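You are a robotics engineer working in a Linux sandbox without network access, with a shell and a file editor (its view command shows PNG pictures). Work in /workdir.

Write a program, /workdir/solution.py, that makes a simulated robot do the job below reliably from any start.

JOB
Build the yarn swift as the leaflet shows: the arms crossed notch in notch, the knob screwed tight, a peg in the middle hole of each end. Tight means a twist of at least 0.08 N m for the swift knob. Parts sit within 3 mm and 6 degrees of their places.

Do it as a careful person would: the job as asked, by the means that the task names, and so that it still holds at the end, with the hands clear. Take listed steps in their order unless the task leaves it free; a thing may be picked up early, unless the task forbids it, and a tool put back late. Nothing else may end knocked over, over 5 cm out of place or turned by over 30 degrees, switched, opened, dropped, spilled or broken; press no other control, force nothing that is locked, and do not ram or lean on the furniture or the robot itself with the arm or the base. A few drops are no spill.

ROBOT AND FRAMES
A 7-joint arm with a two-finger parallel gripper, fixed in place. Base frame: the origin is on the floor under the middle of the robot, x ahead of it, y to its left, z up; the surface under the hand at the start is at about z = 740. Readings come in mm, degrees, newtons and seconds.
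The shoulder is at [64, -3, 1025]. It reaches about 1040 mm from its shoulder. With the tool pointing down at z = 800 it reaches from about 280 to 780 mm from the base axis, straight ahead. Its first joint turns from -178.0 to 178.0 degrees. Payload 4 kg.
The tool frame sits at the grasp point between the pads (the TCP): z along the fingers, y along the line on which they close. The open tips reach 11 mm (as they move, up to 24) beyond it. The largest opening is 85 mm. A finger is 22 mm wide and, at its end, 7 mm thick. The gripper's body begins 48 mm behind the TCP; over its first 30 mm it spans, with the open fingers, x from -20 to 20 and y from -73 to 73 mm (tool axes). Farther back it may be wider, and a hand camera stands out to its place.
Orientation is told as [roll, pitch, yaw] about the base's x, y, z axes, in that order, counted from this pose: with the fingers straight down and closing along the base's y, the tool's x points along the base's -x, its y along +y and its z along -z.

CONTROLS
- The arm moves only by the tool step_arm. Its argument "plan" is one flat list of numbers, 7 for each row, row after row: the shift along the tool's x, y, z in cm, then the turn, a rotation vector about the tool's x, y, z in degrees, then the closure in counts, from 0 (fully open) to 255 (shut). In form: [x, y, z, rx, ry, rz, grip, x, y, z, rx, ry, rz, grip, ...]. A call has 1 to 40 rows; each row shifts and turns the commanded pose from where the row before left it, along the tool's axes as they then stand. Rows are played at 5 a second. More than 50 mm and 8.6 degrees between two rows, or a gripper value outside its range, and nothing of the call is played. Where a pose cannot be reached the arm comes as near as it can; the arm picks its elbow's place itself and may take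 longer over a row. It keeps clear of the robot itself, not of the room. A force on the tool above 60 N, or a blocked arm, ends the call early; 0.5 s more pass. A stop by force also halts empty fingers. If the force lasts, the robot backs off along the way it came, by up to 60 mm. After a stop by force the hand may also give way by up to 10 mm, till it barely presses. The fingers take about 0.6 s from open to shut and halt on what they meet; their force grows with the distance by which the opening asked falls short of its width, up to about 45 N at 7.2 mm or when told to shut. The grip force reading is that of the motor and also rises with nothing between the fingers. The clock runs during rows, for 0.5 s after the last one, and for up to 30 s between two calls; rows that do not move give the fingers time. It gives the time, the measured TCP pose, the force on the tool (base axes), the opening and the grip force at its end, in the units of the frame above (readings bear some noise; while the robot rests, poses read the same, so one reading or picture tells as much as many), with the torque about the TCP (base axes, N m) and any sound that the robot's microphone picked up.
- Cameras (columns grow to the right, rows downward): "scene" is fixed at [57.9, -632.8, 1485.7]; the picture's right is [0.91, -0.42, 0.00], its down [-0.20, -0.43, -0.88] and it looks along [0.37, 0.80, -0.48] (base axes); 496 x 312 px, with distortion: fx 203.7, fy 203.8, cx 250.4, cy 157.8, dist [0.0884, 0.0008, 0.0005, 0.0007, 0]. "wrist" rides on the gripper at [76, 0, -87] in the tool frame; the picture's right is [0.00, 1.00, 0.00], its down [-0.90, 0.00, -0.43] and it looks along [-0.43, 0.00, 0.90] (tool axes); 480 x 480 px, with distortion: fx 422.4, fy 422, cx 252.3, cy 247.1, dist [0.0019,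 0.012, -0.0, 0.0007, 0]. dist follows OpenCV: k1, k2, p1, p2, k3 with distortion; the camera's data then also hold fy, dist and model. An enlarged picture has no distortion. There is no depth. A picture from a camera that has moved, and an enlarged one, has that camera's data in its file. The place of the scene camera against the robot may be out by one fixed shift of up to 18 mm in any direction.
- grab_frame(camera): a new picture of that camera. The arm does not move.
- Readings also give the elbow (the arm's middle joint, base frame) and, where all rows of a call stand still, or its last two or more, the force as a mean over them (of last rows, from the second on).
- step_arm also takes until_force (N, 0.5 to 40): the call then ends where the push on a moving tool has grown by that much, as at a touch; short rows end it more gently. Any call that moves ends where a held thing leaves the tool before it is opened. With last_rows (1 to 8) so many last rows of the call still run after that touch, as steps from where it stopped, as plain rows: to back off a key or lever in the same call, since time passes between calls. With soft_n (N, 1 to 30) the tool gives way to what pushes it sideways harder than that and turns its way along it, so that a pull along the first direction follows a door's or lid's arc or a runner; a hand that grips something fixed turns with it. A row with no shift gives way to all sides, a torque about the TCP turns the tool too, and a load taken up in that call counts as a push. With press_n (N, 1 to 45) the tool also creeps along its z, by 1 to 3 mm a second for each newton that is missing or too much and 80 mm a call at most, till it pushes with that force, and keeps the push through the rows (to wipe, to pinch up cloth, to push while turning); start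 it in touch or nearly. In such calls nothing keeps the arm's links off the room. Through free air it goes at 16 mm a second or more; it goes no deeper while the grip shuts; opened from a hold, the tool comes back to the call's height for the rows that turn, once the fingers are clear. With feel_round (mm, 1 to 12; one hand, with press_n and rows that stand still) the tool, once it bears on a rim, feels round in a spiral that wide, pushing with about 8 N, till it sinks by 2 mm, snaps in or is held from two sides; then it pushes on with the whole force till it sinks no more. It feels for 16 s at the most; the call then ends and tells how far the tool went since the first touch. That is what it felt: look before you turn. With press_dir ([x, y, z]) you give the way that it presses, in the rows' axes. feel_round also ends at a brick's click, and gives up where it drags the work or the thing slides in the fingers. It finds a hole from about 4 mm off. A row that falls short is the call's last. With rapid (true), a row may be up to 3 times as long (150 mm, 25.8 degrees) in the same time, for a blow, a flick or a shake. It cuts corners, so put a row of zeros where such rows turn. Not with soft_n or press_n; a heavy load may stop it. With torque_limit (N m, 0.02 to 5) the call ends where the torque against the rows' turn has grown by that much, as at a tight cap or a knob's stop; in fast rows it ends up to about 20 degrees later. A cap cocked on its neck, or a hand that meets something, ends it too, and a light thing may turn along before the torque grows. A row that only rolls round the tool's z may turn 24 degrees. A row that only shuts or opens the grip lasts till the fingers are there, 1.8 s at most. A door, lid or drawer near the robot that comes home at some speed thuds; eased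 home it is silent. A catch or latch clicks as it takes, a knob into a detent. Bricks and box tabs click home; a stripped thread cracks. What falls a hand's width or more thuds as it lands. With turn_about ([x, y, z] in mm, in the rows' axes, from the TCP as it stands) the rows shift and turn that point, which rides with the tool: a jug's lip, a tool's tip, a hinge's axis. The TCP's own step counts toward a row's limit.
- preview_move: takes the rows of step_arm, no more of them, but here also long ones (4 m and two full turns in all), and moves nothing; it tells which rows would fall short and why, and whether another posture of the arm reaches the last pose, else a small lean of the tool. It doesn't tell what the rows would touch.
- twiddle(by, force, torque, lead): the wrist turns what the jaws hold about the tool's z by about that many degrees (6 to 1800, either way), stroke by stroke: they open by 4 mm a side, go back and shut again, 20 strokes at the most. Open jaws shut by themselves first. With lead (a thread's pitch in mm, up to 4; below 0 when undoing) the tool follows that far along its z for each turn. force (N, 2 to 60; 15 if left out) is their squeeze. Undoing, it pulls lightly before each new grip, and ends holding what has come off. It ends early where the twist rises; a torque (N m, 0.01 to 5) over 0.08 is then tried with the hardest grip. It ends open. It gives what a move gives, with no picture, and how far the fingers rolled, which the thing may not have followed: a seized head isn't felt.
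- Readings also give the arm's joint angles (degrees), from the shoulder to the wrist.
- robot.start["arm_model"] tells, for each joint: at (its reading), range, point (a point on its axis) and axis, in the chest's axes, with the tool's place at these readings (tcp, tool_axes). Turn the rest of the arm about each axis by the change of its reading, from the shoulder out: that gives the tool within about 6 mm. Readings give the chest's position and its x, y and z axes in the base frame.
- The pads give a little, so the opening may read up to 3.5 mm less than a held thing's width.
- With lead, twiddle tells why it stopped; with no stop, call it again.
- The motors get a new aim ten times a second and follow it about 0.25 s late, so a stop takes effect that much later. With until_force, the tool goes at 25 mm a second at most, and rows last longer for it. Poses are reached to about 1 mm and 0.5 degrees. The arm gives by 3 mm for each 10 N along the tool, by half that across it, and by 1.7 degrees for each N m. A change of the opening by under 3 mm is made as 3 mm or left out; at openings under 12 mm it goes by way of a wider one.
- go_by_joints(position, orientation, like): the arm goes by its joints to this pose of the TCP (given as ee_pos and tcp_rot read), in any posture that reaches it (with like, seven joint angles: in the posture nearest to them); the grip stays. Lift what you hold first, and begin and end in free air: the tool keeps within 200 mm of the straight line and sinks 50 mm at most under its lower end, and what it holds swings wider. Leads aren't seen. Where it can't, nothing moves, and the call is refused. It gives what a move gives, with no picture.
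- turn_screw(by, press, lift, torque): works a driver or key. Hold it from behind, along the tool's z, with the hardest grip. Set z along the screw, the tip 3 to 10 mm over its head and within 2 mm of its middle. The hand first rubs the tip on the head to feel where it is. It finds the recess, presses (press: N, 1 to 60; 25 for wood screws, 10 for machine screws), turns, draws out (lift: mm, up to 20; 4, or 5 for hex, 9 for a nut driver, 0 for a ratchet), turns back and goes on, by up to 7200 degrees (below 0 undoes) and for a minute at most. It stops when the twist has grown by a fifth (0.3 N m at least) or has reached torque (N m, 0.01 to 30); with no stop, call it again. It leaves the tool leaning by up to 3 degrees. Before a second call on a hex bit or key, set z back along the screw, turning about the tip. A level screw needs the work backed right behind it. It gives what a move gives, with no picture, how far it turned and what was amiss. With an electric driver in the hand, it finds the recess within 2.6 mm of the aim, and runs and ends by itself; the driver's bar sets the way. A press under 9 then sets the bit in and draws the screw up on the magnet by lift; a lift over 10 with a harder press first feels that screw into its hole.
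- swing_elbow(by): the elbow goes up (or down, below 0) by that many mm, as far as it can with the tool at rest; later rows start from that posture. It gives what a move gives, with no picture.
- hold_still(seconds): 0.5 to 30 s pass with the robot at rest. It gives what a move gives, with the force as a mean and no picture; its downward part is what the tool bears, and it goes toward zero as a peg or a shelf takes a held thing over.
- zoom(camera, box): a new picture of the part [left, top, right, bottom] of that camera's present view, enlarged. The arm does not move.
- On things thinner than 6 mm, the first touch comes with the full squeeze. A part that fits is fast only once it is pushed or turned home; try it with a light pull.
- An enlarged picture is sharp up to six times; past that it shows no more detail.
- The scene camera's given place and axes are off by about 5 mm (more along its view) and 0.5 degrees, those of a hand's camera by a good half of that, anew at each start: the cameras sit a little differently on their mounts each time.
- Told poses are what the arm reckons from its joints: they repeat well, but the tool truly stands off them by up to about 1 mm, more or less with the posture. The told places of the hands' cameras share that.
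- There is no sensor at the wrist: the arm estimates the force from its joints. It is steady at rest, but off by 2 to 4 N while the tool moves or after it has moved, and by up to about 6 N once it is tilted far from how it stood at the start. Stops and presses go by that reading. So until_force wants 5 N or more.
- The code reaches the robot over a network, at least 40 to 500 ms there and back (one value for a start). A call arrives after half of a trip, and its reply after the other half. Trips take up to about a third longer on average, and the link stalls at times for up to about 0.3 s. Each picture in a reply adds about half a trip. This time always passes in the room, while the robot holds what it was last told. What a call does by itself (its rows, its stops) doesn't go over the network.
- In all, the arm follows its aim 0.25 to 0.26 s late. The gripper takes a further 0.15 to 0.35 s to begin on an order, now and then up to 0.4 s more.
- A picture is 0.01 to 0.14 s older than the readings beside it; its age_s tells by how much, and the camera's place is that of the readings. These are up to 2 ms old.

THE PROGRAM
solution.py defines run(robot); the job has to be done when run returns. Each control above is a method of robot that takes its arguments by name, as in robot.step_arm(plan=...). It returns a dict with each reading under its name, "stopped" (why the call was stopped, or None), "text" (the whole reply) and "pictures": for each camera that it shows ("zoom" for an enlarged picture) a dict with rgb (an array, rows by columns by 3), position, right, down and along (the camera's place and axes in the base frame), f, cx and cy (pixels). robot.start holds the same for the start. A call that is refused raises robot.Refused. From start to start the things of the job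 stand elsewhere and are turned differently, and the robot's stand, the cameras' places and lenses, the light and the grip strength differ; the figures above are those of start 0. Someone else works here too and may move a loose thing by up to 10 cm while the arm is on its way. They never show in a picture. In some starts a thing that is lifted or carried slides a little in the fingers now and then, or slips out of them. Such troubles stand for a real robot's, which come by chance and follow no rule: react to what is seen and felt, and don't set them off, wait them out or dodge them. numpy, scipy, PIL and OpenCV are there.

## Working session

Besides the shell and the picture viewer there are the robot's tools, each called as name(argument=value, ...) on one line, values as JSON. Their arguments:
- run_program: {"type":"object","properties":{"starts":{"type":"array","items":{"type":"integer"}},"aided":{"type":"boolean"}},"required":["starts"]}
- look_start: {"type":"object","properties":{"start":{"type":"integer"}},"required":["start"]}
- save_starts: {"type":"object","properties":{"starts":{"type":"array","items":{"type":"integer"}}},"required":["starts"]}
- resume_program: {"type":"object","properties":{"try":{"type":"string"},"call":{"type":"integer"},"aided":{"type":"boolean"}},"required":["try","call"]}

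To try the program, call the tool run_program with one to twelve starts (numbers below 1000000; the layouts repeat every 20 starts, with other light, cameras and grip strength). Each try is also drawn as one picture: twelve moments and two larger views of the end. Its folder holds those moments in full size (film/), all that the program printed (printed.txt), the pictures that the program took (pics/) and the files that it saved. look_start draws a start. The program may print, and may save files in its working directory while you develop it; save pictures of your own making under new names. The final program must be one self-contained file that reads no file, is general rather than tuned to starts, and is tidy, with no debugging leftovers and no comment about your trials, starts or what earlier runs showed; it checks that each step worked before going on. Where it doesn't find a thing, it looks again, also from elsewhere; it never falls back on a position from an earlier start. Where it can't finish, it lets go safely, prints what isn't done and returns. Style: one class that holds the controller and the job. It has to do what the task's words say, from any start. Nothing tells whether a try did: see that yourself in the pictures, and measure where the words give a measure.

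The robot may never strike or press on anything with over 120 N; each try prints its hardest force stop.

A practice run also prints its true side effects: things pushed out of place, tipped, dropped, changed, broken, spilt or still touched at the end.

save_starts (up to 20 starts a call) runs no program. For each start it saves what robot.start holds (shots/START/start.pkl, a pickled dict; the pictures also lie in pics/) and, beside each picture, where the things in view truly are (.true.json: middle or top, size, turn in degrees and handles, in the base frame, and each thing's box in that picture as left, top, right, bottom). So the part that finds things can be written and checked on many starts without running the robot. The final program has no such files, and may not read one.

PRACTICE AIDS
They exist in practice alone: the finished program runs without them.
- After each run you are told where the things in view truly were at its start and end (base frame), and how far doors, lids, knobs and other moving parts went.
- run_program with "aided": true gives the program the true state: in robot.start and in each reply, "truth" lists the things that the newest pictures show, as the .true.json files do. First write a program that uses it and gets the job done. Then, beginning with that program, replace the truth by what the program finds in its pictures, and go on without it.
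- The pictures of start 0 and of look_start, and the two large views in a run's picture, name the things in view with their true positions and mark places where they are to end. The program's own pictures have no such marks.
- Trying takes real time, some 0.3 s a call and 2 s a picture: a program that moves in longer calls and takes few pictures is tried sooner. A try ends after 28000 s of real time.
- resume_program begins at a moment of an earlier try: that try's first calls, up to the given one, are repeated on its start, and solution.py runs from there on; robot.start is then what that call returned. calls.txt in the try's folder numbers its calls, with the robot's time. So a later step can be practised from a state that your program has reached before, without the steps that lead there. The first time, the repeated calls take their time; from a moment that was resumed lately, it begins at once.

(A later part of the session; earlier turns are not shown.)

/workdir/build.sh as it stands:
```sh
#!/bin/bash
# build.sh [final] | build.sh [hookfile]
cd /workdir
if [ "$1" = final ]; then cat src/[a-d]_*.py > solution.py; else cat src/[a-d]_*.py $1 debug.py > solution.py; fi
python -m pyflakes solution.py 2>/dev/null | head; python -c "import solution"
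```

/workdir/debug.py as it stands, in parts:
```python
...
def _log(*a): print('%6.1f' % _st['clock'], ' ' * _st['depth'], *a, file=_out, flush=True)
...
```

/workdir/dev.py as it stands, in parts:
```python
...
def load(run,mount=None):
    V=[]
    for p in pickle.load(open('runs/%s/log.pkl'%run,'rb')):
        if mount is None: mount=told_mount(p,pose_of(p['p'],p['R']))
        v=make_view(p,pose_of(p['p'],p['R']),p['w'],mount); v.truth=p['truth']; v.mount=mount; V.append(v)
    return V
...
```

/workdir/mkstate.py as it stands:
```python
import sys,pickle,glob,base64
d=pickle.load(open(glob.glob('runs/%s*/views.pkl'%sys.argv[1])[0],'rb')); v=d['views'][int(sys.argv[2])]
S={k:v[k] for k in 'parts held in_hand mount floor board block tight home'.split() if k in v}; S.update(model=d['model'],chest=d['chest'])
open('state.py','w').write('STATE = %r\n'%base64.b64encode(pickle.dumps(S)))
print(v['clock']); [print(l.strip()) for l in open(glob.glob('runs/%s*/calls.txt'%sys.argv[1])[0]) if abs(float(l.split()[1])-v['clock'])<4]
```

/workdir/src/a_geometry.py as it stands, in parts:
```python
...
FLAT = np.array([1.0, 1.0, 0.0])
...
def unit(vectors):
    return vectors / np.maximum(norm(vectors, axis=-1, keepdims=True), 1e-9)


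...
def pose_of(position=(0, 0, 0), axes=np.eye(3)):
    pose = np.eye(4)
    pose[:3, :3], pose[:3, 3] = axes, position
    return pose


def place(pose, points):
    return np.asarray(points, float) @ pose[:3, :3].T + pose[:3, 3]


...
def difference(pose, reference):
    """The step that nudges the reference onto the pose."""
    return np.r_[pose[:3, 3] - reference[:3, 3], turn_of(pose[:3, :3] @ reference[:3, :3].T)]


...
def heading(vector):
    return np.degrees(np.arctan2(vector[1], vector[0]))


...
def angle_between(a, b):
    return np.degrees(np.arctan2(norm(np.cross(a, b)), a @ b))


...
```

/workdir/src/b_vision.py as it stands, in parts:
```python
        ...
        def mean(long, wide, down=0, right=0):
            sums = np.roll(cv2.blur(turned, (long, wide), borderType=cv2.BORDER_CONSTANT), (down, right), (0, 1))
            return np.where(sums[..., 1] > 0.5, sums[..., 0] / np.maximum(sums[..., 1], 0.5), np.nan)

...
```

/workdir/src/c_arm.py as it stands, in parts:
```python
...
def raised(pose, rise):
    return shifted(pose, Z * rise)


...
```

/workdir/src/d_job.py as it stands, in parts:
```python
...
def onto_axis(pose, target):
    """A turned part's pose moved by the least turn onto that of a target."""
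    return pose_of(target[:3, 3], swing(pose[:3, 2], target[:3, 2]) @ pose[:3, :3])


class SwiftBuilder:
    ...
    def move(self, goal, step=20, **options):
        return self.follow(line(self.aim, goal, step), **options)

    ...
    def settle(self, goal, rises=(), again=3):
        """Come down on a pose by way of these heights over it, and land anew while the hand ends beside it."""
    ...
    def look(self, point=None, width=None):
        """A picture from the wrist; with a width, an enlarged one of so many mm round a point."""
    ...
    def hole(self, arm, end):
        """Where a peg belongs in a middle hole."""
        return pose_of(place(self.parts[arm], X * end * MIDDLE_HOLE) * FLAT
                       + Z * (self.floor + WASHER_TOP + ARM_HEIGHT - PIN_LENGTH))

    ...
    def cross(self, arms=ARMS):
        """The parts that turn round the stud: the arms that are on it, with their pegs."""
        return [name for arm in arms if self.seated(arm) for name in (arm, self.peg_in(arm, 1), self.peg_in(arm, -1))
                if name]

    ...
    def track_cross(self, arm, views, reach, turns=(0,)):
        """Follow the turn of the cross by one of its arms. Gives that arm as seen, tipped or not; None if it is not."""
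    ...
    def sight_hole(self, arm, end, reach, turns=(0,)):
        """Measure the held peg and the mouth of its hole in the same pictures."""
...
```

```bash
cd /workdir; grep -n "PEG rel\|fit_peg\|release\|!!\|STOP" runs/067_start22/log.txt | sed -n '/fit_peg/,$p' | cut -c1-120 | head -75
```

```text
209: 435.6  fit_peg upper arm -1
237: 458.8      PEG rel r 0.34 t -0.10 z 20.26 mouth z 0.20 sc 0.12 [0, 0]
244: 463.0       PEG rel r 0.34 t 0.06 z 10.99 mouth z -0.13 sc 0.90 [0, 0]
250: 465.8       PEG rel r 0.33 t 0.06 z 8.85 mouth z -0.18 sc 0.14 [0, 0]
256: 468.4       PEG rel r -0.27 t -0.60 z 6.78 mouth z 0.31 sc 0.87 [0, 0]
262: 471.2       PEG rel r 0.53 t 0.00 z 4.42 mouth z 0.07 sc 0.89 [0, 0]
268: 474.1       PEG rel r 0.05 t -0.04 z 2.59 mouth z 0.32 sc 0.27 [0, 0]
274: 476.8       PEG rel r 0.04 t -0.04 z 0.34 mouth z 0.03 sc 0.24 [0, 0]
280: 479.4       PEG rel r -0.00 t -0.06 z -1.78 mouth z 0.26 sc 0.27 [0, 0]
286: 482.2       PEG rel r 0.04 t -0.01 z -3.58 mouth z -0.03 sc 0.31 [0, 0]
292: 485.1       PEG rel r -0.03 t -0.02 z -5.64 mouth z -0.00 sc 0.32 [0, 0]
298: 487.8       PEG rel r -0.05 t 0.04 z -7.72 mouth z 0.08 sc 0.20 [0, 0]
304: 490.7       PEG rel r 0.08 t -0.02 z -9.35 mouth z -0.23 sc 0.93 [0, 0]
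310: 493.5       PEG rel r 0.08 t 0.33 z -11.46 mouth z -0.03 sc 0.21 [0, 0]
312: 493.5   release
317: 499.6  fit_peg lower arm -1
345: 529.2      PEG rel r 0.62 t -2.37 z 20.29 mouth z -0.44 sc 0.97 [0, 0]
352: 533.8       PEG rel r 0.73 t -0.09 z 10.91 mouth z -0.58 sc 0.21 [0, 0]
358: 536.6       PEG rel r -0.02 t -0.41 z 8.70 mouth z -0.39 sc 0.22 [0, 0]
364: 539.3       PEG rel r 0.04 t -0.17 z 6.43 mouth z -0.61 sc 0.20 [0, 0]
370: 542.0       PEG rel r 0.06 t -0.12 z 4.52 mouth z -0.55 sc 0.20 [0, 0]
376: 544.8       PEG rel r 0.07 t -0.20 z 2.32 mouth z -0.43 sc 0.23 [0, 0]
382: 547.7       PEG rel r 0.06 t -0.10 z 0.33 mouth z -0.45 sc 0.23 [0, 0]
388: 550.3       PEG rel r 0.04 t -0.13 z -1.80 mouth z -0.48 sc 0.24 [0, 0]
394: 553.2       PEG rel r 0.09 t 0.14 z -3.79 mouth z -0.58 sc 0.26 [0, 0]
400: 556.0       PEG rel r 0.11 t 0.02 z -4.69 mouth z -0.45 sc 0.24 [0, 0]
406: 558.9       PEG rel r 0.13 t 0.16 z -7.23 mouth z -0.16 sc 0.26 [0, 0]
412: 561.6       PEG rel r 0.12 t 0.18 z -9.17 mouth z -0.43 sc 0.26 [0, 0]
418: 564.3       PEG rel r 0.20 t 0.18 z -11.43 mouth z -0.49 sc 0.29 [0, 0]
420: 564.3   release
425: 570.6  fit_peg lower arm 1
453: 592.3      PEG rel r -0.49 t 0.53 z 19.82 mouth z -0.08 sc 0.96 [0, 0]
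460: 596.6       PEG rel r -0.23 t -0.67 z 9.85 mouth z -0.25 sc 0.96 [0, 0]
466: 599.3       PEG rel r 0.57 t -0.11 z 8.80 mouth z -0.20 sc 0.96 [0, 0]
472: 602.1       PEG rel r 0.02 t 0.44 z 6.61 mouth z -0.22 sc 0.96 [0, 0]
478: 604.7       PEG rel r -0.04 t 0.44 z 4.75 mouth z -0.39 sc 0.95 [0, 0]
484: 607.3       PEG rel r 0.00 t 0.21 z 2.54 mouth z -0.33 sc 0.95 [0, 0]
490: 610.0       PEG rel r -0.04 t 0.20 z 0.52 mouth z -0.61 sc 0.94 [0, 0]
496: 612.8       PEG rel r 0.01 t 0.13 z -1.49 mouth z -0.56 sc 0.96 [0, 0]
502: 615.5       PEG rel r 0.09 t -0.04 z -3.74 mouth z -0.41 sc 0.96 [0, 0]
508: 618.4       PEG rel r 0.01 t 0.19 z -5.05 mouth z -0.18 sc 0.96 [0, 0]
514: 621.2       PEG rel r 0.05 t 0.10 z -7.73 mouth z -0.20 sc 0.96 [0, 0]
520: 624.1       PEG rel r -0.03 t 0.18 z -9.57 mouth z -0.55 sc 0.96 [0, 0]
526: 626.8       PEG rel r 0.02 t 0.17 z -11.50 mouth z -0.35 sc 0.96 [0, 0]
528: 626.8   release
533: 633.2  fit_peg upper arm 1
561: 657.2      PEG rel r 0.40 t -0.72 z 20.38 mouth z 0.10 sc 0.97 [0, 0]
568: 661.7       PEG rel r 0.44 t 0.13 z 10.65 mouth z -0.06 sc 0.96 [0, 0]
574: 664.4       PEG rel r 0.10 t 0.11 z 8.35 mouth z 0.01 sc 0.95 [0, 0]
580: 667.3       PEG rel r 0.04 t 0.12 z 6.38 mouth z -0.33 sc 0.95 [0, 0]
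586: 670.2       PEG rel r 0.02 t 0.14 z 4.32 mouth z -0.25 sc 0.19 [0, 0]
592: 673.0       PEG rel r -0.14 t 0.17 z 3.05 mouth z 0.13 sc 0.96 [0, 0]
598: 675.6       PEG rel r -0.03 t 0.20 z 0.57 mouth z -0.28 sc 0.97 [0, 0]
604: 678.4       PEG rel r -0.06 t 0.18 z -1.36 mouth z -0.21 sc 0.22 [0, 0]
610: 681.1       PEG rel r -0.17 t -0.23 z -3.43 mouth z -0.11 sc 0.97 [0, 0]
616: 683.7       PEG rel r -0.06 t -0.19 z -5.44 mouth z -0.19 sc 0.21 [0, 0]
622: 686.4       PEG rel r -0.03 t -0.15 z -7.42 mouth z -0.26 sc 0.25 [0, 0]
628: 689.3       PEG rel r 0.01 t -0.02 z -9.50 mouth z -0.11 sc 0.26 [0, 0]
634: 692.2       PEG rel r 0.03 t -0.40 z -11.55 mouth z -0.12 sc 0.23 [0, 0]
636: 692.2   release
666: 733.2  fit_peg upper arm -1
687: 733.2    !! uncover LookupError("the first peg is out of the hand's reach") Traceback (most recent call last):
```

```bash
cd /workdir; for r in 040 041 042 043 044 045 046 047 048 049 050; do d=$(ls -d runs/${r}_* | head -1); echo "== $d $(grep -c RES $d/log.txt)"; grep RES $d/log.txt | tail -3 | cut -c1-170; done; sed -n '/^def TT/,/^# =====/p' runs/050*/solution.py | head -50
```

```text
== runs/040_start11 0
== runs/041_start11 0
== runs/042_start11 0
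== runs/043_start11 0
== runs/044_start11 4
 571.9  RES lifted -44/0 45/0 | 693,213,845/0 693,424,845/0 479,423,863/0
 575.1  RES drop from r 0.41 t 0.48 z -0.03
 576.7  RES open  1 -39/2 51/2 | 698,223,846/6 682,437,848/3 468,411,847/2
== runs/045_start11 56
 971.9  RES r  0.3 t -0.3 z 0.9 m  0.2   -44/0 46/0|0/0/-77 0/0/-76 0/0/-57 > -44/0 46/0|0/0/-77 0/0/-76 1/0/-57 > -44/0 46/0|0/0/-77 0/0/-76 0/0/-57
 979.8  RES r  0.4 t  0.4 z 1.7 m  0.2   -44/0 46/0|0/0/-77 0/0/-76 0/0/-57 > -44/0 46/0|0/0/-76 0/0/-76 2/1/-57 > -44/0 46/0|0/0/-76 0/0/-76 0/0/-57
 988.8  RES r  0.9 t -1.2 z 1.2 m  1.4   -44/0 46/0|1/0/-76 0/0/-76 0/1/-57 > -44/1 46/1|-1/1/-76 -1/1/-76 3/0/-57 > -44/0 46/1|-75/87/26 -78/80/-128 0/2/-80
== runs/046_start11 25
 614.0  RES down w 17.0 z 5.6 -44/0 45/0|0/0/-77 0/0/-77 0/0/-59
 615.6  RES down w 17.0 z 2.6 -44/0 45/0|0/0/-77 0/0/-77 0/0/-59
 617.3  RES down w 17.0 z 0.7 -44/0 45/0|0/0/-77 0/0/-77 0/0/-59
== runs/047_start11 15
 806.2  RES stairs.7 J1 -2.2 -2.0 -1.8 -2.1 -2.1 -1.9 -1.9 -2.0 -2.1 -1.8 -2.1 -2.0 | rad -15.2 -15.6 -15.3 -15.8 -15.8 -15.6 -15.8 -15.6 -15.6 -15.6 -15.6 -15.5 | z sd 0
 837.6  RES slow2    J1 -1.7 -1.7 -0.8 -0.3  0.3  0.3  0.2  1.0  1.9  2.0  2.5  2.7 | rad -15.4 -15.7 -16.2 -15.5 -16.1 -16.2 -16.5 -16.9 -16.0 -16.6 -17.2 -17.2 | z sd 0
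 851.6  RES fast3    J1  3.0  2.8  3.3  3.0  3.0  2.8  3.8  3.5  3.4  3.3  3.3  3.7 | rad -16.8 -16.7 -17.2 -16.8 -16.8 -16.7 -17.0 -17.5 -17.6 -17.2 -17.2 -16.9 | z sd 0
== runs/048_start11 20
 826.6  RES stairs.7 J1 -0.1 -0.0 -0.0 -0.0 -0.2 -0.2 -0.3 -0.3 -0.3 -0.1 -0.2 -0.0 | rad  0.6  0.5  0.5  0.5  0.7  0.7  0.3  0.8  0.8  0.7  0.6  0.7 | z sd 0.37
 856.7  RES slow2    J1 -0.2 -0.1 -0.2 -0.1 -0.3 -0.2 -0.2 -0.3 -0.2 -0.2 -0.2 -0.1 | rad  0.4  0.3  0.2  0.4  0.3  0.2  0.1  0.3  0.1 -0.0 -0.1 -0.0 | z sd 0.24
 870.5  RES fast3    J1 -0.1 -0.0  0.0 -0.1 -0.0  0.0 -0.0  0.1  0.2  0.2  0.1  0.1 | rad  0.9  0.8  0.8  0.9  1.2  0.1  0.2  0.2  0.5  0.7  0.7  0.5 | z sd 0.29
== runs/049_start11 0
== runs/050_start11 14
 688.3  RES z  6.4 m  0.1   -44/0 45/0|0/0/-77 0/0/-77 6/0/-57 > -44/0 45/0|0/0/-77 0/0/-77 0/0/-57 > -44/0 45/0|0/0/-77 0/0/-77 0/0/-57
 698.3  RES z  6.5 m  0.1   -44/0 45/0|0/0/-77 0/0/-77 6/0/-57 > -44/0 45/0|0/0/-77 0/0/-77 0/0/-57 > -44/0 45/0|0/0/-77 0/0/-77 0/0/-57
 710.7  RES z  6.6 m  0.1   -44/0 45/0|0/0/-77 0/0/-77 6/0/-57 > -38/2 50/1|67/150/-124 9/9/-156 -4/2/-64 > -35/0 55/0|-97/90/-102 -54/137/12 -88/90/-55
def TT(b):
    d=b.robot.grab_frame(camera='wrist'); _st['truth']=d.get('truth') or _st['truth']
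    A=[t for t in d['truth'] if t['name']=='swift arm']; P=[t for t in d['truth'] if t['name']=='swift peg' and t['centre'][2]!=802]
    return ' '.join('%d/%d'%(t['yaw'],min(t['tilt'],180-t['tilt'])) for t in A)+'|'+' '.join('%d/%d/%d'%(t['centre'][2]-845,t['tilt'],t['yaw']) for t in P), P
def HOOK(b):
    name=b.held; b.held=None; arm='lower arm'
    TT(b); b.set_opening(b.opening+5); b.parts[name]=b.hole(arm,1)
    for z in np.repeat([4,5,6,7,8,9,10,11],5):
        b.set_opening(38)
        if b.track_cross(arm,[b.look()],4) is None:
            b.rise(70); b.robot.hold_still(seconds=3)
            if b.track_cross(arm,[b.look()],8,range(-30,31,4)) is None: break
        b.parts[name]=b.hole(arm,1); s,P=TT(b)
        if not any(norm(np.array(p['centre'])-place(b.parts[name],52*Z))<5 for p in P): break
        u=unit((b.parts[name]-b.parts['foot'])[:3,3]*FLAT); t=np.cross(Z,u)
        g=pose_of(b.parts[name][:3,3]+Z*72,tool_axes(heading(u)+90,15))
        if gap_between(b.tool,g)[0]>20: b.move(raised(g,70))
        b.settle(g,again=2); b.set_opening(0); z0=b.tool[2,3]
        b.held,b.in_hand=name,inv(b.tool)@b.parts[name]
        for h in np.r_[np.arange(2,z,2),z]:
            for tr in range(4):
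                b.move(raised(g,h)); m=b.track_cross(arm,[b.look(place(b.parts[name],Z*14),115)],3); m=place(m,(150,0,9)); d=b.parts[name][:3,3]-m
                if abs(m[2]-b.floor-58)<.6: break
                _log('RES   tip %.1f r %.1f'%(m[2]-b.floor-58,d@u)); g=shifted(g,-u*.25); b.move(raised(g,h-2))
        s2=TT(b)[0]; b.held=None; dz=b.tool[2,3]-z0; b.set_opening(b.opening+5); s3=TT(b)[0]; b.robot.hold_still(seconds=1)
        _log('RES z %4.1f m %4.1f'%(dz,m[2]-b.floor-58),' ',s2,'>',s3,'>',TT(b)[0])
    return True


# ================================================================ development wrapper
```

```bash
cd /workdir; grep -n "" runs/067_start22/calls.txt | sed -n 330,345p | cut -c1-160; python - <<'E'
import pickle,numpy as np
d=pickle.load(open('runs/067_start22/views.pkl','rb'))
for i,v in enumerate(d['views']):
    if 674<v['clock']<700:
        print(i,round(v['clock'],1),[(np.round(t['centre']).astype(int).tolist(),t['tilt']) for t in v['truth'] if 'peg' in t['name']], [(t['yaw']) for t in v['truth'] if 'arm' in t['name']])
print(d['views'][-1]['truth'][0])
E
```

```text
330:330 698.8 s step_arm
331:331 699.2 s grab_frame
332:332 701.4 s step_arm
333:333 705.8 s step_arm
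334:334 706.1 s grab_frame
335:335 709.4 s step_arm
336:336 709.7 s grab_frame
337:337 713.9 s step_arm
338:338 714.3 s grab_frame
339:339 721.3 s step_arm
340:340 721.7 s grab_frame
341:341 729.2 s step_arm
342:342 729.6 s zoom
343:343 733.2 s step_arm
344:344 733.6 s zoom
345:345 739.9 s step_arm
138 675.6 [([622, 283, 845], 0), ([410, 282, 860], 0), ([621, 495, 845], 0), ([409, 494, 845], 0)] [-45.0, 45.0]
139 675.6 [([622, 283, 845], 0), ([410, 282, 860], 0), ([621, 495, 845], 0), ([409, 494, 845], 0)] [-45.0, 45.0]
140 678.4 [([622, 283, 845], 0), ([410, 282, 858], 0), ([621, 495, 845], 0), ([409, 494, 845], 0)] [-45.0, 45.0]
141 678.4 [([622, 283, 845], 0), ([410, 282, 858], 0), ([621, 495, 845], 0), ([409, 494, 845], 0)] [-45.0, 45.0]
142 681.1 [([622, 283, 845], 0), ([410, 282, 856], 1), ([538, 531, 757], 90), ([409, 494, 845], 0)] [-45.0, 45.0]
143 681.1 [([622, 283, 845], 0), ([410, 282, 856], 1), ([508, 555, 757], 90), ([409, 494, 845], 0)] [-45.0, 45.0]
144 683.7 [([622, 283, 845], 0), ([410, 282, 854], 1), ([506, 557, 757], 91), ([409, 494, 845], 0)] [-45.0, 45.0]
145 683.7 [([622, 283, 845], 0), ([410, 282, 854], 1), ([506, 557, 757], 91), ([409, 494, 845], 0)] [-45.0, 45.0]
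146 686.4 [([622, 283, 845], 0), ([410, 282, 852], 1), ([506, 557, 757], 91), ([409, 494, 845], 0)] [-45.0, 45.0]
147 686.4 [([622, 283, 845], 0), ([410, 282, 852], 1), ([506, 557, 757], 91), ([409, 494, 845], 0)] [-45.0, 45.0]
148 689.3 [([622, 283, 845], 0), ([410, 282, 850], 1), ([506, 557, 757], 91), ([409, 494, 845], 0)] [-45.0, 45.0]
149 689.3 [([622, 283, 845], 0), ([410, 282, 850], 1), ([506, 557, 757], 91), ([409, 494, 845], 0)] [-45.0, 45.0]
150 692.2 [([622, 283, 845], 0), ([410, 282, 848], 1), ([506, 557, 757], 91), ([409, 494, 845], 0)] [-45.0, 45.0]
151 692.2 [([622, 283, 845], 0), ([410, 282, 848], 1), ([506, 557, 757], 91), ([409, 494, 845], 0)] [-45.0, 45.0]
152 698.8 [([622, 283, 845], 0), ([409, 283, 845], 0), ([506, 557, 757], 91), ([409, 494, 845], 0)] [-45.0, 45.0]
{'name': 'swift arm', 'centre': [515.0, 388.0, 798.0], 'size': [400.0, 26.0, 18.0], 'yaw': -45.0, 'tilt': 0, 'foot_top_z': [789.0, 807.0]}
```

```bash
cd /workdir; python mkstate.py 067_start22 135; cat > h_x.py <<'E'

LIMIT = 1e9
def TT(b):
    T = _st['truth']
    A = [t for t in T if t['name'] == 'swift arm']; P = [t for t in T if t['name'] == 'swift peg']
    return ' '.join('%d/%d' % (t['yaw'], min(t['tilt'], 180 - t['tilt'])) for t in A) + '|' + ' '.join('%d/%d' % (t['centre'][2] - 845, t['tilt']) for t in P)
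def HOOK(b):
    arm, end = 'upper arm', 1
    tool = b.tool.copy()
    conds = [(0.1, 0), (0.8, 0), (0.1, 0.8), (0.1, -0.8), (0.1,0), (-0.6, 0)]
    mouth = b.sight_hole(arm, end, 4, (0, 1.5, -1.5))
    for k in range(120):
        u = unit((mouth - b.parts[arm][:3, 3]) * FLAT); t = np.cross(Z, u); r_, t_ = conds[k % len(conds)]
        entry = onto_axis(tool @ b.in_hand, pose_of(mouth + r_ * u + t_ * t)) @ inv(b.in_hand)
        before, yaw, m0 = b.in_hand.copy(), heading(u), mouth
        b.settle(raised(entry, 2), (4,), again=2)
        e0 = difference(b.tool, raised(entry, 2))
        s = b.move(raised(entry, -11), 2, gain=0); e1 = difference(b.tool, raised(entry, -11)); f = b.force
        b.move(raised(entry, 4), 2)
        try: mouth = b.sight_hole(arm, end, 8, (0, 3, -3))
        except RuntimeError:
            _log('RES lost', TT(b)); b.robot.hold_still(seconds=3)
            if b.track_cross(arm, [b.look()], 8, range(-42, 43, 4)) is None: break
            b.move(raised(onto_axis(tool @ b.in_hand, pose_of(place(b.hole(arm, end), Z * 14))) @ inv(b.in_hand), 6)); mouth = b.sight_hole(arm, end, 8, (0, 3, -3))
        d = difference(b.in_hand, before)
        _log('RES %3d c %4.1f %4.1f e0 %4.1f %4.1f e1 %4.1f %4.1f hand %4.2f %4.2f mouth %4.1f %4.1f' % (k, r_, t_, e0[:3] @ u, e0[:3] @ t, e1[:3] @ u, e1[:3] @ t, norm(d[:3]), angle_between(b.in_hand[:3, 2], before[:3, 2]), (mouth - m0) @ u, (mouth - m0) @ t), TT(b), s or '')
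    return True
E
./build.sh "state.py h_x.py"
```

```text
670.2
298 667.3 s step_arm
299 667.6 s grab_frame
300 668.1 s zoom
301 670.2 s step_arm
302 670.6 s grab_frame
303 671.1 s zoom
304 673.0 s step_arm
305 673.4 s grab_frame
306 673.9 s zoom
```

resume_program(try="067_start22", call=301, aided=true)

```text
start 22: the program ran to its end; ended at 1965 s after 833 calls; force stops 0; side effects: swift peg is still touched; picture: runs/068_start22/film.png
truly, at the start (base frame, mm): swift arm middle [395.0, 268.0, 758.0], turned -45.0 degrees; swift arm middle [435.0, 308.0, 758.0], turned -45.0 degrees; swift peg middle [296.0, 516.0, 802.0], turned -45.0 degrees; swift peg middle [254.0, 558.0, 802.0], turned -45.0 degrees; swift peg middle [346.0, 565.0, 802.0], turned -45.0 degrees; swift peg middle [303.0, 608.0, 802.0], turned -45.0 degrees; swift knob middle [693.0, 290.0, 762.0], turned 170.0 degrees; swift foot middle [515.0, 388.0, 785.0], turned -45.0 degrees; yarn swift project board middle [491.0, 364.0, 752.0], turned -45.0 degrees
truly, at the end (base frame, mm): swift arm middle [516.0, 390.0, 798.0], turned -40.0 degrees; swift arm middle [516.0, 390.0, 798.0], turned 50.0 degrees; swift peg middle [651.0, 343.0, 757.0], turned 92.0 degrees; swift peg middle [421.0, 275.0, 864.0], turned -174.0 degrees; swift peg middle [694.0, 456.0, 748.0], turned -126.0 degrees; swift peg middle [361.0, 450.0, 757.0], turned -36.0 degrees; swift knob middle [516.0, 389.0, 822.0], turned -147.0 degrees; yarn swift project board middle [491.0, 364.0, 752.0], turned -45.0 degrees; swift foot middle [516.0, 389.0, 785.0], turned -45.0 degrees; yarn swift leaflet middle [759.0, 563.0, 873.0], turned -42.0 degrees
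```

```bash
cd /workdir; grep -c RES runs/068_start22/log.txt; grep RES runs/068_start22/log.txt | cut -c1-130 | head -48
```

```text
120
 683.7  RES   0 c  0.1  0.0 e0 -0.7  0.5 e1  0.1 -0.3 hand 0.03 0.03 mouth -0.0  0.3 -45/0 45/0|0/0 18/0 0/0 0/0 
 694.5  RES   1 c  0.8  0.0 e0 -0.2 -0.2 e1 -0.7  0.0 hand 0.45 0.46 mouth -0.9  0.1 -45/0 45/3|0/0 18/1 -8/3 0/0 
 703.7  RES   2 c  0.1  0.8 e0 -0.2  0.0 e1  0.1  0.1 hand 0.24 0.17 mouth  0.7  0.8 -45/0 45/0|0/0 28/0 0/0 0/0 
 716.4  RES   3 c  0.1 -0.8 e0 -0.1 -0.4 e1 -0.3 -0.3 hand 0.07 0.09 mouth -0.0 -0.3 -45/0 45/0|0/0 18/0 0/0 0/0 
 727.4  RES   4 c  0.1  0.0 e0 -0.0  0.3 e1 -0.2  0.2 hand 0.08 0.09 mouth -0.4  0.4 -45/0 45/0|0/0 19/0 0/0 0/0 
 739.8  RES   5 c -0.6  0.0 e0  0.8  0.1 e1 -0.1  0.1 hand 0.07 0.05 mouth -0.4  0.3 -45/0 46/0|0/0 18/0 0/0 0/0 
 750.5  RES   6 c  0.1  0.0 e0  0.1 -0.1 e1  0.0 -0.0 hand 0.08 0.20 mouth -0.1  0.5 -45/0 46/0|0/0 19/0 0/0 0/0 
 763.1  RES   7 c  0.8  0.0 e0 -0.4  0.4 e1  0.1 -0.4 hand 0.09 0.03 mouth  0.4 -0.3 -44/0 46/3|0/0 18/0 -7/3 0/0 
 774.0  RES   8 c  0.1  0.8 e0 -0.1 -0.1 e1  0.1  0.7 hand 1.06 0.43 mouth  0.5  1.3 -44/0 46/0|0/0 26/1 0/0 0/0 
 783.1  RES   9 c  0.1 -0.8 e0 -0.3  0.0 e1 -0.1  0.5 hand 0.07 0.03 mouth  0.1 -0.0 -44/0 46/0|0/0 18/0 0/0 0/0 
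 795.8  RES  10 c  0.1  0.0 e0 -0.6 -0.2 e1 -0.2  0.2 hand 0.03 0.02 mouth -0.4  0.1 -44/0 46/0|0/0 18/0 0/0 0/0 
 805.0  RES  11 c -0.6  0.0 e0  0.1  0.2 e1  0.5 -0.2 hand 3.12 2.50 mouth -0.7 -1.5 -43/0 46/0|-88/90 16/3 -97/90 -88/90 
 815.9  RES  12 c  0.1  0.0 e0 -0.1  0.3 e1  0.2  0.4 hand 0.21 0.11 mouth -0.0  0.2 -43/0 46/0|-88/90 18/0 -97/90 -88/90 
 828.4  RES  13 c  0.8  0.0 e0 -0.4 -0.2 e1 -0.4  0.1 hand 0.07 0.03 mouth  0.4  0.3 -43/0 46/0|-88/90 18/0 -97/90 -88/90 
 840.9  RES  14 c  0.1  0.8 e0 -0.2  0.0 e1 -0.2  0.2 hand 0.34 0.19 mouth -0.2  1.0 -43/0 46/0|-88/90 18/0 -97/90 -88/90 
 851.5  RES  15 c  0.1 -0.8 e0  0.2  0.2 e1  0.3 -0.2 hand 0.53 0.29 mouth -0.1 -0.9 -43/0 46/0|-88/90 19/0 -97/90 -88/90 
 862.3  RES  16 c  0.1  0.0 e0 -0.1  0.2 e1  0.1  0.4 hand 0.64 0.28 mouth -0.3 -0.4 -43/0 46/0|-88/90 17/1 -97/90 -88/90 
 875.0  RES  17 c -0.6  0.0 e0  0.6 -0.4 e1  0.1 -0.1 hand 0.37 0.23 mouth -0.0  0.1 -44/0 46/0|-88/90 18/0 -97/90 -88/90 
 884.1  RES  18 c  0.1  0.0 e0  0.1 -0.3 e1  0.7 -0.2 hand 0.34 0.19 mouth  0.0  0.4 -44/0 46/0|-88/90 18/0 -97/90 -88/90 
 895.0  RES  19 c  0.8  0.0 e0  0.2  0.0 e1 -0.4 -0.1 hand 0.63 0.33 mouth  0.1 -0.3 -44/0 46/0|-88/90 18/0 -97/90 -88/90 
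 904.4  RES  20 c  0.1  0.8 e0  0.1  0.2 e1  0.0  0.3 hand 0.44 0.22 mouth  0.0  1.0 -44/0 46/0|-88/90 18/0 -97/90 -88/90 
 916.8  RES  21 c  0.1 -0.8 e0  0.3 -0.2 e1  0.1  0.3 hand 0.06 0.03 mouth -0.2 -1.0 -44/0 46/0|-88/90 18/0 -97/90 -88/90 
 929.1  RES  22 c  0.1  0.0 e0 -0.1  0.5 e1  0.3  0.1 hand 0.50 0.24 mouth -0.1 -0.0 -44/0 46/0|-88/90 18/0 -97/90 -88/90 
 938.4  RES  23 c -0.6  0.0 e0  0.1 -0.2 e1  0.7  0.2 hand 0.59 0.36 mouth  0.4  0.4 -44/0 46/0|-88/90 19/0 -97/90 -88/90 
 947.6  RES  24 c  0.1  0.0 e0 -0.2  0.2 e1  0.1 -0.1 hand 0.61 0.34 mouth -0.4 -0.2 -44/0 46/0|-88/90 17/0 -97/90 -88/90 
 958.4  RES  25 c  0.8  0.0 e0 -0.0 -0.4 e1 -0.0  0.0 hand 0.43 0.21 mouth  0.4  0.1 -44/0 46/0|-88/90 18/0 -97/90 -88/90 
 967.5  RES  26 c  0.1  0.8 e0 -0.1  0.4 e1  0.3 -0.4 hand 0.33 0.15 mouth -0.1  0.8 -44/0 46/0|-88/90 18/0 -97/90 -88/90 
 976.6  RES  27 c  0.1 -0.8 e0  0.2  0.2 e1  0.6 -0.9 hand 0.29 0.19 mouth -0.1 -0.9 -44/0 46/0|-88/90 19/1 -97/90 -88/90 
 986.0  RES  28 c  0.1  0.0 e0  0.2 -0.0 e1  0.3 -0.2 hand 0.16 0.08 mouth  0.2 -0.4 -44/0 46/0|-88/90 18/0 -97/90 -88/90 
 998.6  RES  29 c -0.6  0.0 e0 -0.1 -0.0 e1 -0.2  0.1 hand 0.15 0.07 mouth  0.0 -0.4 -44/0 46/0|-88/90 18/1 -97/90 -88/90 
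1007.7  RES  30 c  0.1  0.0 e0  0.1  0.4 e1  0.0 -0.4 hand 0.26 0.14 mouth -0.1 -0.3 -44/0 45/0|-88/90 18/0 -97/90 -88/90 
1018.6  RES  31 c  0.8  0.0 e0 -0.2 -0.0 e1 -0.4 -0.0 hand 0.53 0.26 mouth  0.0 -0.3 -44/0 45/0|-88/90 18/0 -97/90 -88/90 
1031.0  RES  32 c  0.1  0.8 e0 -0.2  0.2 e1  0.2  0.2 hand 0.07 0.04 mouth -0.2  1.3 -44/0 46/0|-88/90 18/0 -97/90 -88/90 
1043.5  RES  33 c  0.1 -0.8 e0  0.1  0.3 e1  0.5  0.2 hand 0.28 0.18 mouth  0.1 -0.5 -44/0 46/0|-88/90 18/0 -97/90 -88/90 
1056.0  RES  34 c  0.1  0.0 e0 -0.0 -0.2 e1  0.5  0.2 hand 0.52 0.27 mouth  0.0  0.4 -44/0 46/0|-88/90 18/0 -97/90 -88/90 
1068.5  RES  35 c -0.6  0.0 e0  0.2 -0.4 e1  0.4 -0.1 hand 0.19 0.10 mouth -0.2 -0.1 -44/0 46/3|-88/90 19/0 -97/90 -88/90 
1079.5  RES  36 c  0.1  0.0 e0  0.0  0.0 e1 -0.1  0.2 hand 0.12 0.06 mouth  0.3  0.3 -44/0 46/0|-88/90 26/0 -97/90 -88/90 
1090.4  RES  37 c  0.8  0.0 e0 -0.1  0.3 e1 -0.2 -0.3 hand 0.13 0.07 mouth  0.2 -0.1 -44/0 46/0|-88/90 18/0 -97/90 -88/90 
1099.7  RES  38 c  0.1  0.8 e0  0.1 -0.3 e1 -0.1  0.2 hand 0.49 0.27 mouth -0.7  1.2 -44/0 46/0|-88/90 18/0 -97/90 -88/90 
1112.3  RES  39 c  0.1 -0.8 e0  0.4 -0.1 e1  0.5 -0.0 hand 0.31 0.15 mouth  0.2 -0.2 -44/0 46/0|-88/90 18/0 -97/90 -88/90 
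1123.0  RES  40 c  0.1  0.0 e0  0.3  0.0 e1  0.1 -0.4 hand 0.23 0.13 mouth -0.0 -0.3 -44/0 46/0|-88/90 18/0 -97/90 -88/90 
1132.3  RES  41 c -0.6  0.0 e0  0.3  0.2 e1  0.9 -0.2 hand 0.26 0.17 mouth -0.1 -0.5 -44/0 46/0|-88/90 18/0 -97/90 -88/90 
1141.4  RES  42 c  0.1  0.0 e0 -0.2 -0.2 e1  0.8  0.1 hand 0.08 0.05 mouth  0.4  0.6 -44/0 46/0|-88/90 18/1 -97/90 -88/90 
1150.5  RES  43 c  0.8  0.0 e0  0.1  0.2 e1 -0.4  0.2 hand 0.16 0.09 mouth  0.0  0.0 -44/0 46/0|-88/90 18/0 -97/90 -88/90 
1159.6  RES  44 c  0.1  0.8 e0 -0.1 -0.0 e1  0.2 -0.0 hand 0.28 0.16 mouth -0.3  0.4 -44/0 46/0|-88/90 18/1 -97/90 -88/90 
1168.7  RES  45 c  0.1 -0.8 e0  0.1 -0.0 e1  0.5 -0.3 hand 0.57 0.30 mouth  0.1 -1.1 -44/0 46/0|-88/90 18/0 -97/90 -88/90 
1177.8  RES  46 c  0.1  0.0 e0  0.1  0.3 e1  0.1  0.1 hand 0.25 0.12 mouth -0.2 -0.1 -44/0 46/0|-88/90 18/0 -97/90 -88/90 
1188.4  RES  47 c -0.6  0.0 e0  0.1  0.1 e1  0.9 -0.7 hand 0.47 0.26 mouth -0.0  0.5 -44/0 46/0|-88/90 18/0 -97/90 -88/90 
```

```bash
cd /workdir; grep RES runs/068_start22/log.txt | awk '$15>0.5 || $14>0.9' | cut -c1-130; grep RES runs/068_start22/log.txt | awk '{print $15}' | sort -n | awk '{a[NR]=$1} END{print a[int(NR*.5)],a[int(NR*.9)],a[NR-2],a[NR-1],a[NR]}'; grep -c "STOP" runs/068_start22/log.txt;  grep "STOP" runs/068_start22/log.txt | head -5; python -c "import mujoco" 2>&1 | tail -1
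```

```text
 774.0  RES   8 c  0.1  0.8 e0 -0.1 -0.1 e1  0.1  0.7 hand 1.06 0.43 mouth  0.5  1.3 -44/0 46/0|0/0 26/1 0/0 0/0 
 805.0  RES  11 c -0.6  0.0 e0  0.1  0.2 e1  0.5 -0.2 hand 3.12 2.50 mouth -0.7 -1.5 -43/0 46/0|-88/90 16/3 -97/90 -88/90 
1480.6  RES  75 c  0.1 -0.8 e0 -0.1  0.0 e1  0.1  0.0 hand 0.20 0.75 mouth  0.3 -0.7 -43/0 47/0|-88/90 18/1 -97/90 -88/90 
0.08 0.27 0.46 0.75 2.50
1
 805.0  STOP  thud, thud, thud [412.3, 280.9, 884.7] [1.6, -0.6, -0.8] 
```

```bash
cd /workdir; cat > an_fling.py <<'E'
import pickle,glob,sys,numpy as np
for f in sorted(sum([glob.glob('runs/%s*/views.pkl'%a) for a in sys.argv[1:]],[])):
    try: V=pickle.load(open(f,'rb'))['views']
    except Exception: continue
    pin=set(); last=None
    for i,v in enumerate(V):
        T=v['truth'] or []
        P=[t for t in T if t['name']=='swift peg']; A=[t for t in T if t['name']=='swift arm']
        if len(P)<4: continue
        inn=[t for t in P if abs(t['centre'][2]-845)<9 and t['tilt']<5]
        low=[t for t in P if t['tilt']>30 or t['centre'][2]>900 and not v['held']]
        if last is not None and len(low)>last[0] and last[1]>0:
            w=V[last[2]]; ih=''
            if v['held'] and w['held']:
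                ih='dhand %.2f mm %.2f deg'%(np.linalg.norm(V[min(i+2,len(V)-1)]['in_hand'][:3,3]-w['in_hand'][:3,3]),np.degrees(np.linalg.norm(V[min(i+2,len(V)-1)]['in_hand'][:3,2]-w['in_hand'][:3,2])))
            print(f[5:-10],last[2],i,'t %.0f>%.0f'%(w['clock'],v['clock']),'held',bool(w['held']),bool(v['held']),'z',[int(t['centre'][2]-845) for t in w['truth'] if t['name']=='swift peg'],'>',[int(t['centre'][2]-845) for t in P],'yaw',[t['yaw'] for t in w['truth'] if t['name']=='swift arm'][:1],[t['yaw'] for t in A][:1],ih)
        last=(len(low),len(inn),i)
E
python an_fling.py 03 051 06[67]
```

```text
033_start2 19 20 t 604>606 held True True z [9, -43, -1, -43] > [6, -43, -837, -43] yaw [-46.0] [-48.0] dhand 1.16 mm 0.85 deg
039_start11 108 109 t 563>568 held True False z [0, -43, 0, 1] > [-88, -43, -97, -88] yaw [-44.0] [-17.0] 
067_start14 162 163 t 743>749 held True False z [0, 3, 0, 0] > [-97, -97, -88, -88] yaw [-45.0] [-67.0] 
067_start22 141 142 t 678>681 held True True z [0, 13, 0, 0] > [0, 11, -88, 0] yaw [-45.0] [-45.0] dhand 0.91 mm 0.91 deg
```

```bash
cd /workdir; cat > an_z.py <<'E'
import re,glob,sys,pickle,numpy as np
for f in sorted(sum([glob.glob('runs/%s*/log.txt'%a) for a in sys.argv[1:]],[])):
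    V=pickle.load(open(f.replace('log.txt','views.pkl'),'rb'))['views']; out=[]; cur=None
    for l in open(f):
        if re.match(r'\s*[\d.]+ +insert_peg',l): cur=[]; out.append((l.split()[2][0]+l.split()[4],cur))
        m=re.search(r'LOOK (\d+)',l)
        if m: i=int(m[1])
        m=re.search(r'PEG rel r (\S+) t (\S+) z (\S+) mouth z (\S+)',l)
        if m and cur is not None and float(m[3])<7:
            v=V[i]; p=v['parts'][v['held']][:3,3]
            t=min((t for t in v['truth'] if t['name']=='swift peg'),key=lambda t:np.linalg.norm(np.array(t['centre'])[:2]-p[:2]))
            cur.append((t['centre'][2]-52-807-float(m[3]),float(m[4]),t['tilt']))
    print(f[5:-8],' | '.join('%s %.2f m %.2f t%d'%(n,*np.mean(c,axis=0)[:2],max(x[2] for x in c)) for n,c in out if c))
E
python an_z.py 067 066 051; grep "in hand" runs/067_start22/log.txt | tail -2; grep -A3 " release" runs/067_start22/log.txt | tail -4; sed -n '/def check_hold/,/def glance/p' src/d_job.py
```

```text
051_start14 
 689.3        in hand [-19.56  -0.26  69.71] [ 15.53   0.53 -55.15] sc 0.86 w 16.5 err [-0.6  0.1 -0.8] tilt 1 yaw -166.0
 692.2        in hand [-19.54  -0.25  69.68] [ 15.54   0.52 -55.15] sc 0.87 w 16.5 err [-0.7  0.1 -0.9] tilt 1 yaw -166.0
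 692.2   release
 698.8    LOOK 152 <409.1 282.7 937.2|134.8 15.0 0.3> 
 698.8     = .
 698.8   refit fourth peg . . 4
    def check_hold(self, views):
        """Measure how the held part sits in the fingers, where it may have slid or swung."""
        def best(slides, spread, reach):
            guesses = [self.tool @ pose_of((x, 0, z), turn(Y * angle)) @ self.in_hand for angle, (x, z) in slides]
            fits = [fit(views, kind_of(self.held), guess, spread, reach, self.others(self.held), self.tool)
                    for guess in guesses]
            return max((found for found in fits if found.amount >= 0.5 * fits[0].amount),
                       key=lambda found: found.score + 0.03 * (found is fits[0]))

        found = best(product((0, 4, -4), [(0, 0)]), (1.5, 0.5, 1.5, 0.6, 2, 0.6), 2.5)
        if found.score < GOOD_FIT + 0.1:
            slid = best(product((0, 8, -8, 18, -18), ((0, 0), (-4, 8), (8, 0), (-8, 0))), (6, 0.6, 6, 0.6, 8, 0.6), 6)
            found = max(found, slid, key=lambda found: found.score)
        if found.score < GOOD_FIT - 0.1:
            raise RuntimeError(f"the {self.held} does not show in the fingers as it should")
        self.parts[self.held], self.in_hand = found.pose, inv(self.tool) @ found.pose

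    # ------------------------------------------------------------ finding

    def glance(self, picture):Traceback (most recent call last):
  File "/workdir/an_z.py", line 3, in <module>
    V=pickle.load(open(f.replace('log.txt','views.pkl'),'rb'))['views']; out=[]; cur=None
                  ~~~~^^^^^^^^^^^^^^^^^^^^^^^^^^^^^^^^^^^^^^^
FileNotFoundError: [Errno 2] No such file or directory: 'runs/051_start15/views.pkl'
```

```bash
cd /workdir; python an_z.py 067 066 2>&1 | tail -8; for s in 11 13 14 19 22 37; do grep -B3 " release" runs/067_start$s/log.txt | grep "in hand" | tail -4 | awk '{printf "%s ", $0}' | grep -o "w [0-9.]* err \[[^]]*\] tilt [0-9]*" | tr '\n' '|'; echo; done
```

```text
066_start17 
067_start11 u-1 0.51 m 0.63 t0 | l-1 -0.01 m -0.15 t0 | l1 0.06 m -0.12 t0 | u1 0.55 m -0.08 t0
067_start13 u-1 0.13 m -0.18 t0 | l-1 -0.27 m -0.38 t0 | l1 -0.22 m -0.18 t0 | u1 0.13 m -0.08 t0
067_start14 u-1 0.69 m 0.03 t0 | l-1 -0.16 m -0.83 t0 | l1 0.22 m -0.63 t0 | u1 0.80 m -0.56 t0
067_start19 u-1 0.66 m 0.32 t0 | l-1 -0.08 m -0.25 t0 | l1 0.48 m 0.02 t0 | u1 0.43 m 0.17 t0
067_start22 u-1 0.54 m 0.08 t0 | l-1 -0.45 m -0.46 t0 | l1 0.07 m -0.38 t0 | u1 0.44 m -0.17 t1
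067_start37 u-1 0.38 m 0.08 t1 | l-1 0.08 m -0.19 t0 | l1 -0.12 m -0.12 t1 | u1 0.28 m -0.35 t1
w 16.3 err [-0.   0.6  1. ] tilt 0|w 16.3 err [0.3 0.5 1.4] tilt 0|w 16.3 err [-0.2  0.1  1. ] tilt 0|w 16.3 err [-0.4  0.3  0.6] tilt 0|
w 16.3 err [-0.8  0.   0.2] tilt 0|w 16.3 err [-0.8  0.4 -0.1] tilt 0|w 16.3 err [-0.1  0.3 -0. ] tilt 0|w 16.3 err [-1.1 -0.1 -0.5] tilt 0|
w 16.5 err [ 0.  -1.3  0.5] tilt 0|w 16.5 err [ 0.5 -1.4  0.7] tilt 0|w 16.0 err [ 0.6 -0.3  0.1] tilt 0|w 16.5 err [-0.4  0.6  0.9] tilt 0|
w 16.6 err [-0.8 -0.3 -1.1] tilt 0|w 16.6 err [ 0.   0.4 -0.6] tilt 0|w 16.6 err [-0.8 -0.3 -1.2] tilt 0|w 15.8 err [-0.6  0.7 -0.3] tilt 0|
w 16.5 err [ 0.5 -0.5 -0.7] tilt 0|w 16.5 err [ 0.3 -0.7 -0.1] tilt 0|w 16.5 err [-0.5  0.  -0. ] tilt 0|w 16.5 err [-0.7  0.1 -0.9] tilt 1|
w 16.4 err [ 0.2  1.4 -0.4] tilt 1|w 16.0 err [0.2 1.  0.1] tilt 0|w 16.0 err [-0.1  0.9  0. ] tilt 1|w 16.4 err [ 0.8  0.3 -0.8] tilt 1|
```

```bash
cd /workdir; df -h . | tail -1; du -sh runs; cat ed.py; cp -r src src_067; sed -n '/def seat(self/,/def track_cross/p' src/d_job.py
```

```text
/dev/vda        252G  3.6G   78G   5% /
2.1G	runs
def sub(path, *pairs):
    s = open(path).read()
    for old, new in zip(pairs[::2], pairs[1::2]):
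        assert s.count(old) == 1, (s.count(old), old)
        s = s.replace(old, new)
    open(path, 'w').write(s)
def method(name, new, path='/workdir/src/d_job.py'):
    import re
    s = open(path).read()
    m = re.search(r'^( *)def %s\(' % name, s, re.M); ind = m.group(1)
    e = re.compile(r'^\n+(?= {0,%d}\S)' % len(ind), re.M).search(s, m.end())
    end = e.start() if e else len(s)
    s = s[:m.start()] + (new.strip('\n') + '\n' if new else '') + s[end + (0 if new else 1):]
    open(path, 'w').write(s)
J = '/workdir/src/d_job.py'
    def seat(self, name):
        """Where an arm or the knob belongs: centred on the part under it."""
        if name == "knob":
            return pose_of(self.parts["foot"][:3, 3] * FLAT + Z * (self.floor + KNOB_SEAT))
        if name == "lower arm":
            under, axes = self.parts["foot"], self.board[:3, :3]
        else:
            under = self.parts["lower arm"]
            axes = turn(Z * (heading(under[:3, 0]) + 90)) @ turn(X * 180)
        return pose_of(under[:3, 3] * FLAT + Z * (self.floor + WASHER_TOP + ARM_HEIGHT / 2), axes)

    def seated(self, name):
        if not {name, "foot", "lower arm"} <= self.parts.keys():
            return False
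        pose, seat = self.parts[name], self.seat(name)
        crossed = name != "upper arm" or self.seated("lower arm") and abs(pose[:3, 0] @ seat[:3, 1]) < 0.1
        return norm(pose[:3, 3] - seat[:3, 3]) < 3 and angle_between(pose[:3, 2], seat[:3, 2]) < 6 and crossed

    def skew(self, name):
        """How far an arm is turned from the board's direction."""
        return wrap(2 * (heading(self.parts[name][:3, 0]) - heading(self.board[:3, 0]))) / 2

    def hole(self, arm, end):
        """Where a peg belongs in a middle hole."""
        return pose_of(place(self.parts[arm], X * end * MIDDLE_HOLE) * FLAT
                       + Z * (self.floor + WASHER_TOP + ARM_HEIGHT - PIN_LENGTH))

    def peg_in(self, arm, end):
        """The peg that stands in a middle hole, if there is one."""
        if not self.seated(arm):
            return None
        hole = self.hole(arm, end)
        return next((name for name in PEGS if name in self.parts and norm(self.parts[name][:3, 3] - hole[:3, 3]) < 5
                     and angle_between(self.parts[name][:3, 2], hole[:3, 2]) < 6), None)

    def cross(self, arms=ARMS):
        """The parts that turn round the stud: the arms that are on it, with their pegs."""
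        return [name for arm in arms if self.seated(arm) for name in (arm, self.peg_in(arm, 1), self.peg_in(arm, -1))
                if name]

    def turned_cross(self, *angles):
        """Where all the parts would be with the cross turned by an angle, or by one for each arm."""
        turned = {name: orbited(self.parts[name], self.parts["foot"][:3, 3], angle)
                  for arm, angle in zip(ARMS, 2 * angles) for name in self.cross([arm])}
        return {**self.parts, **turned}

    def track_cross(self, arm, views, reach, turns=(0,)):
```

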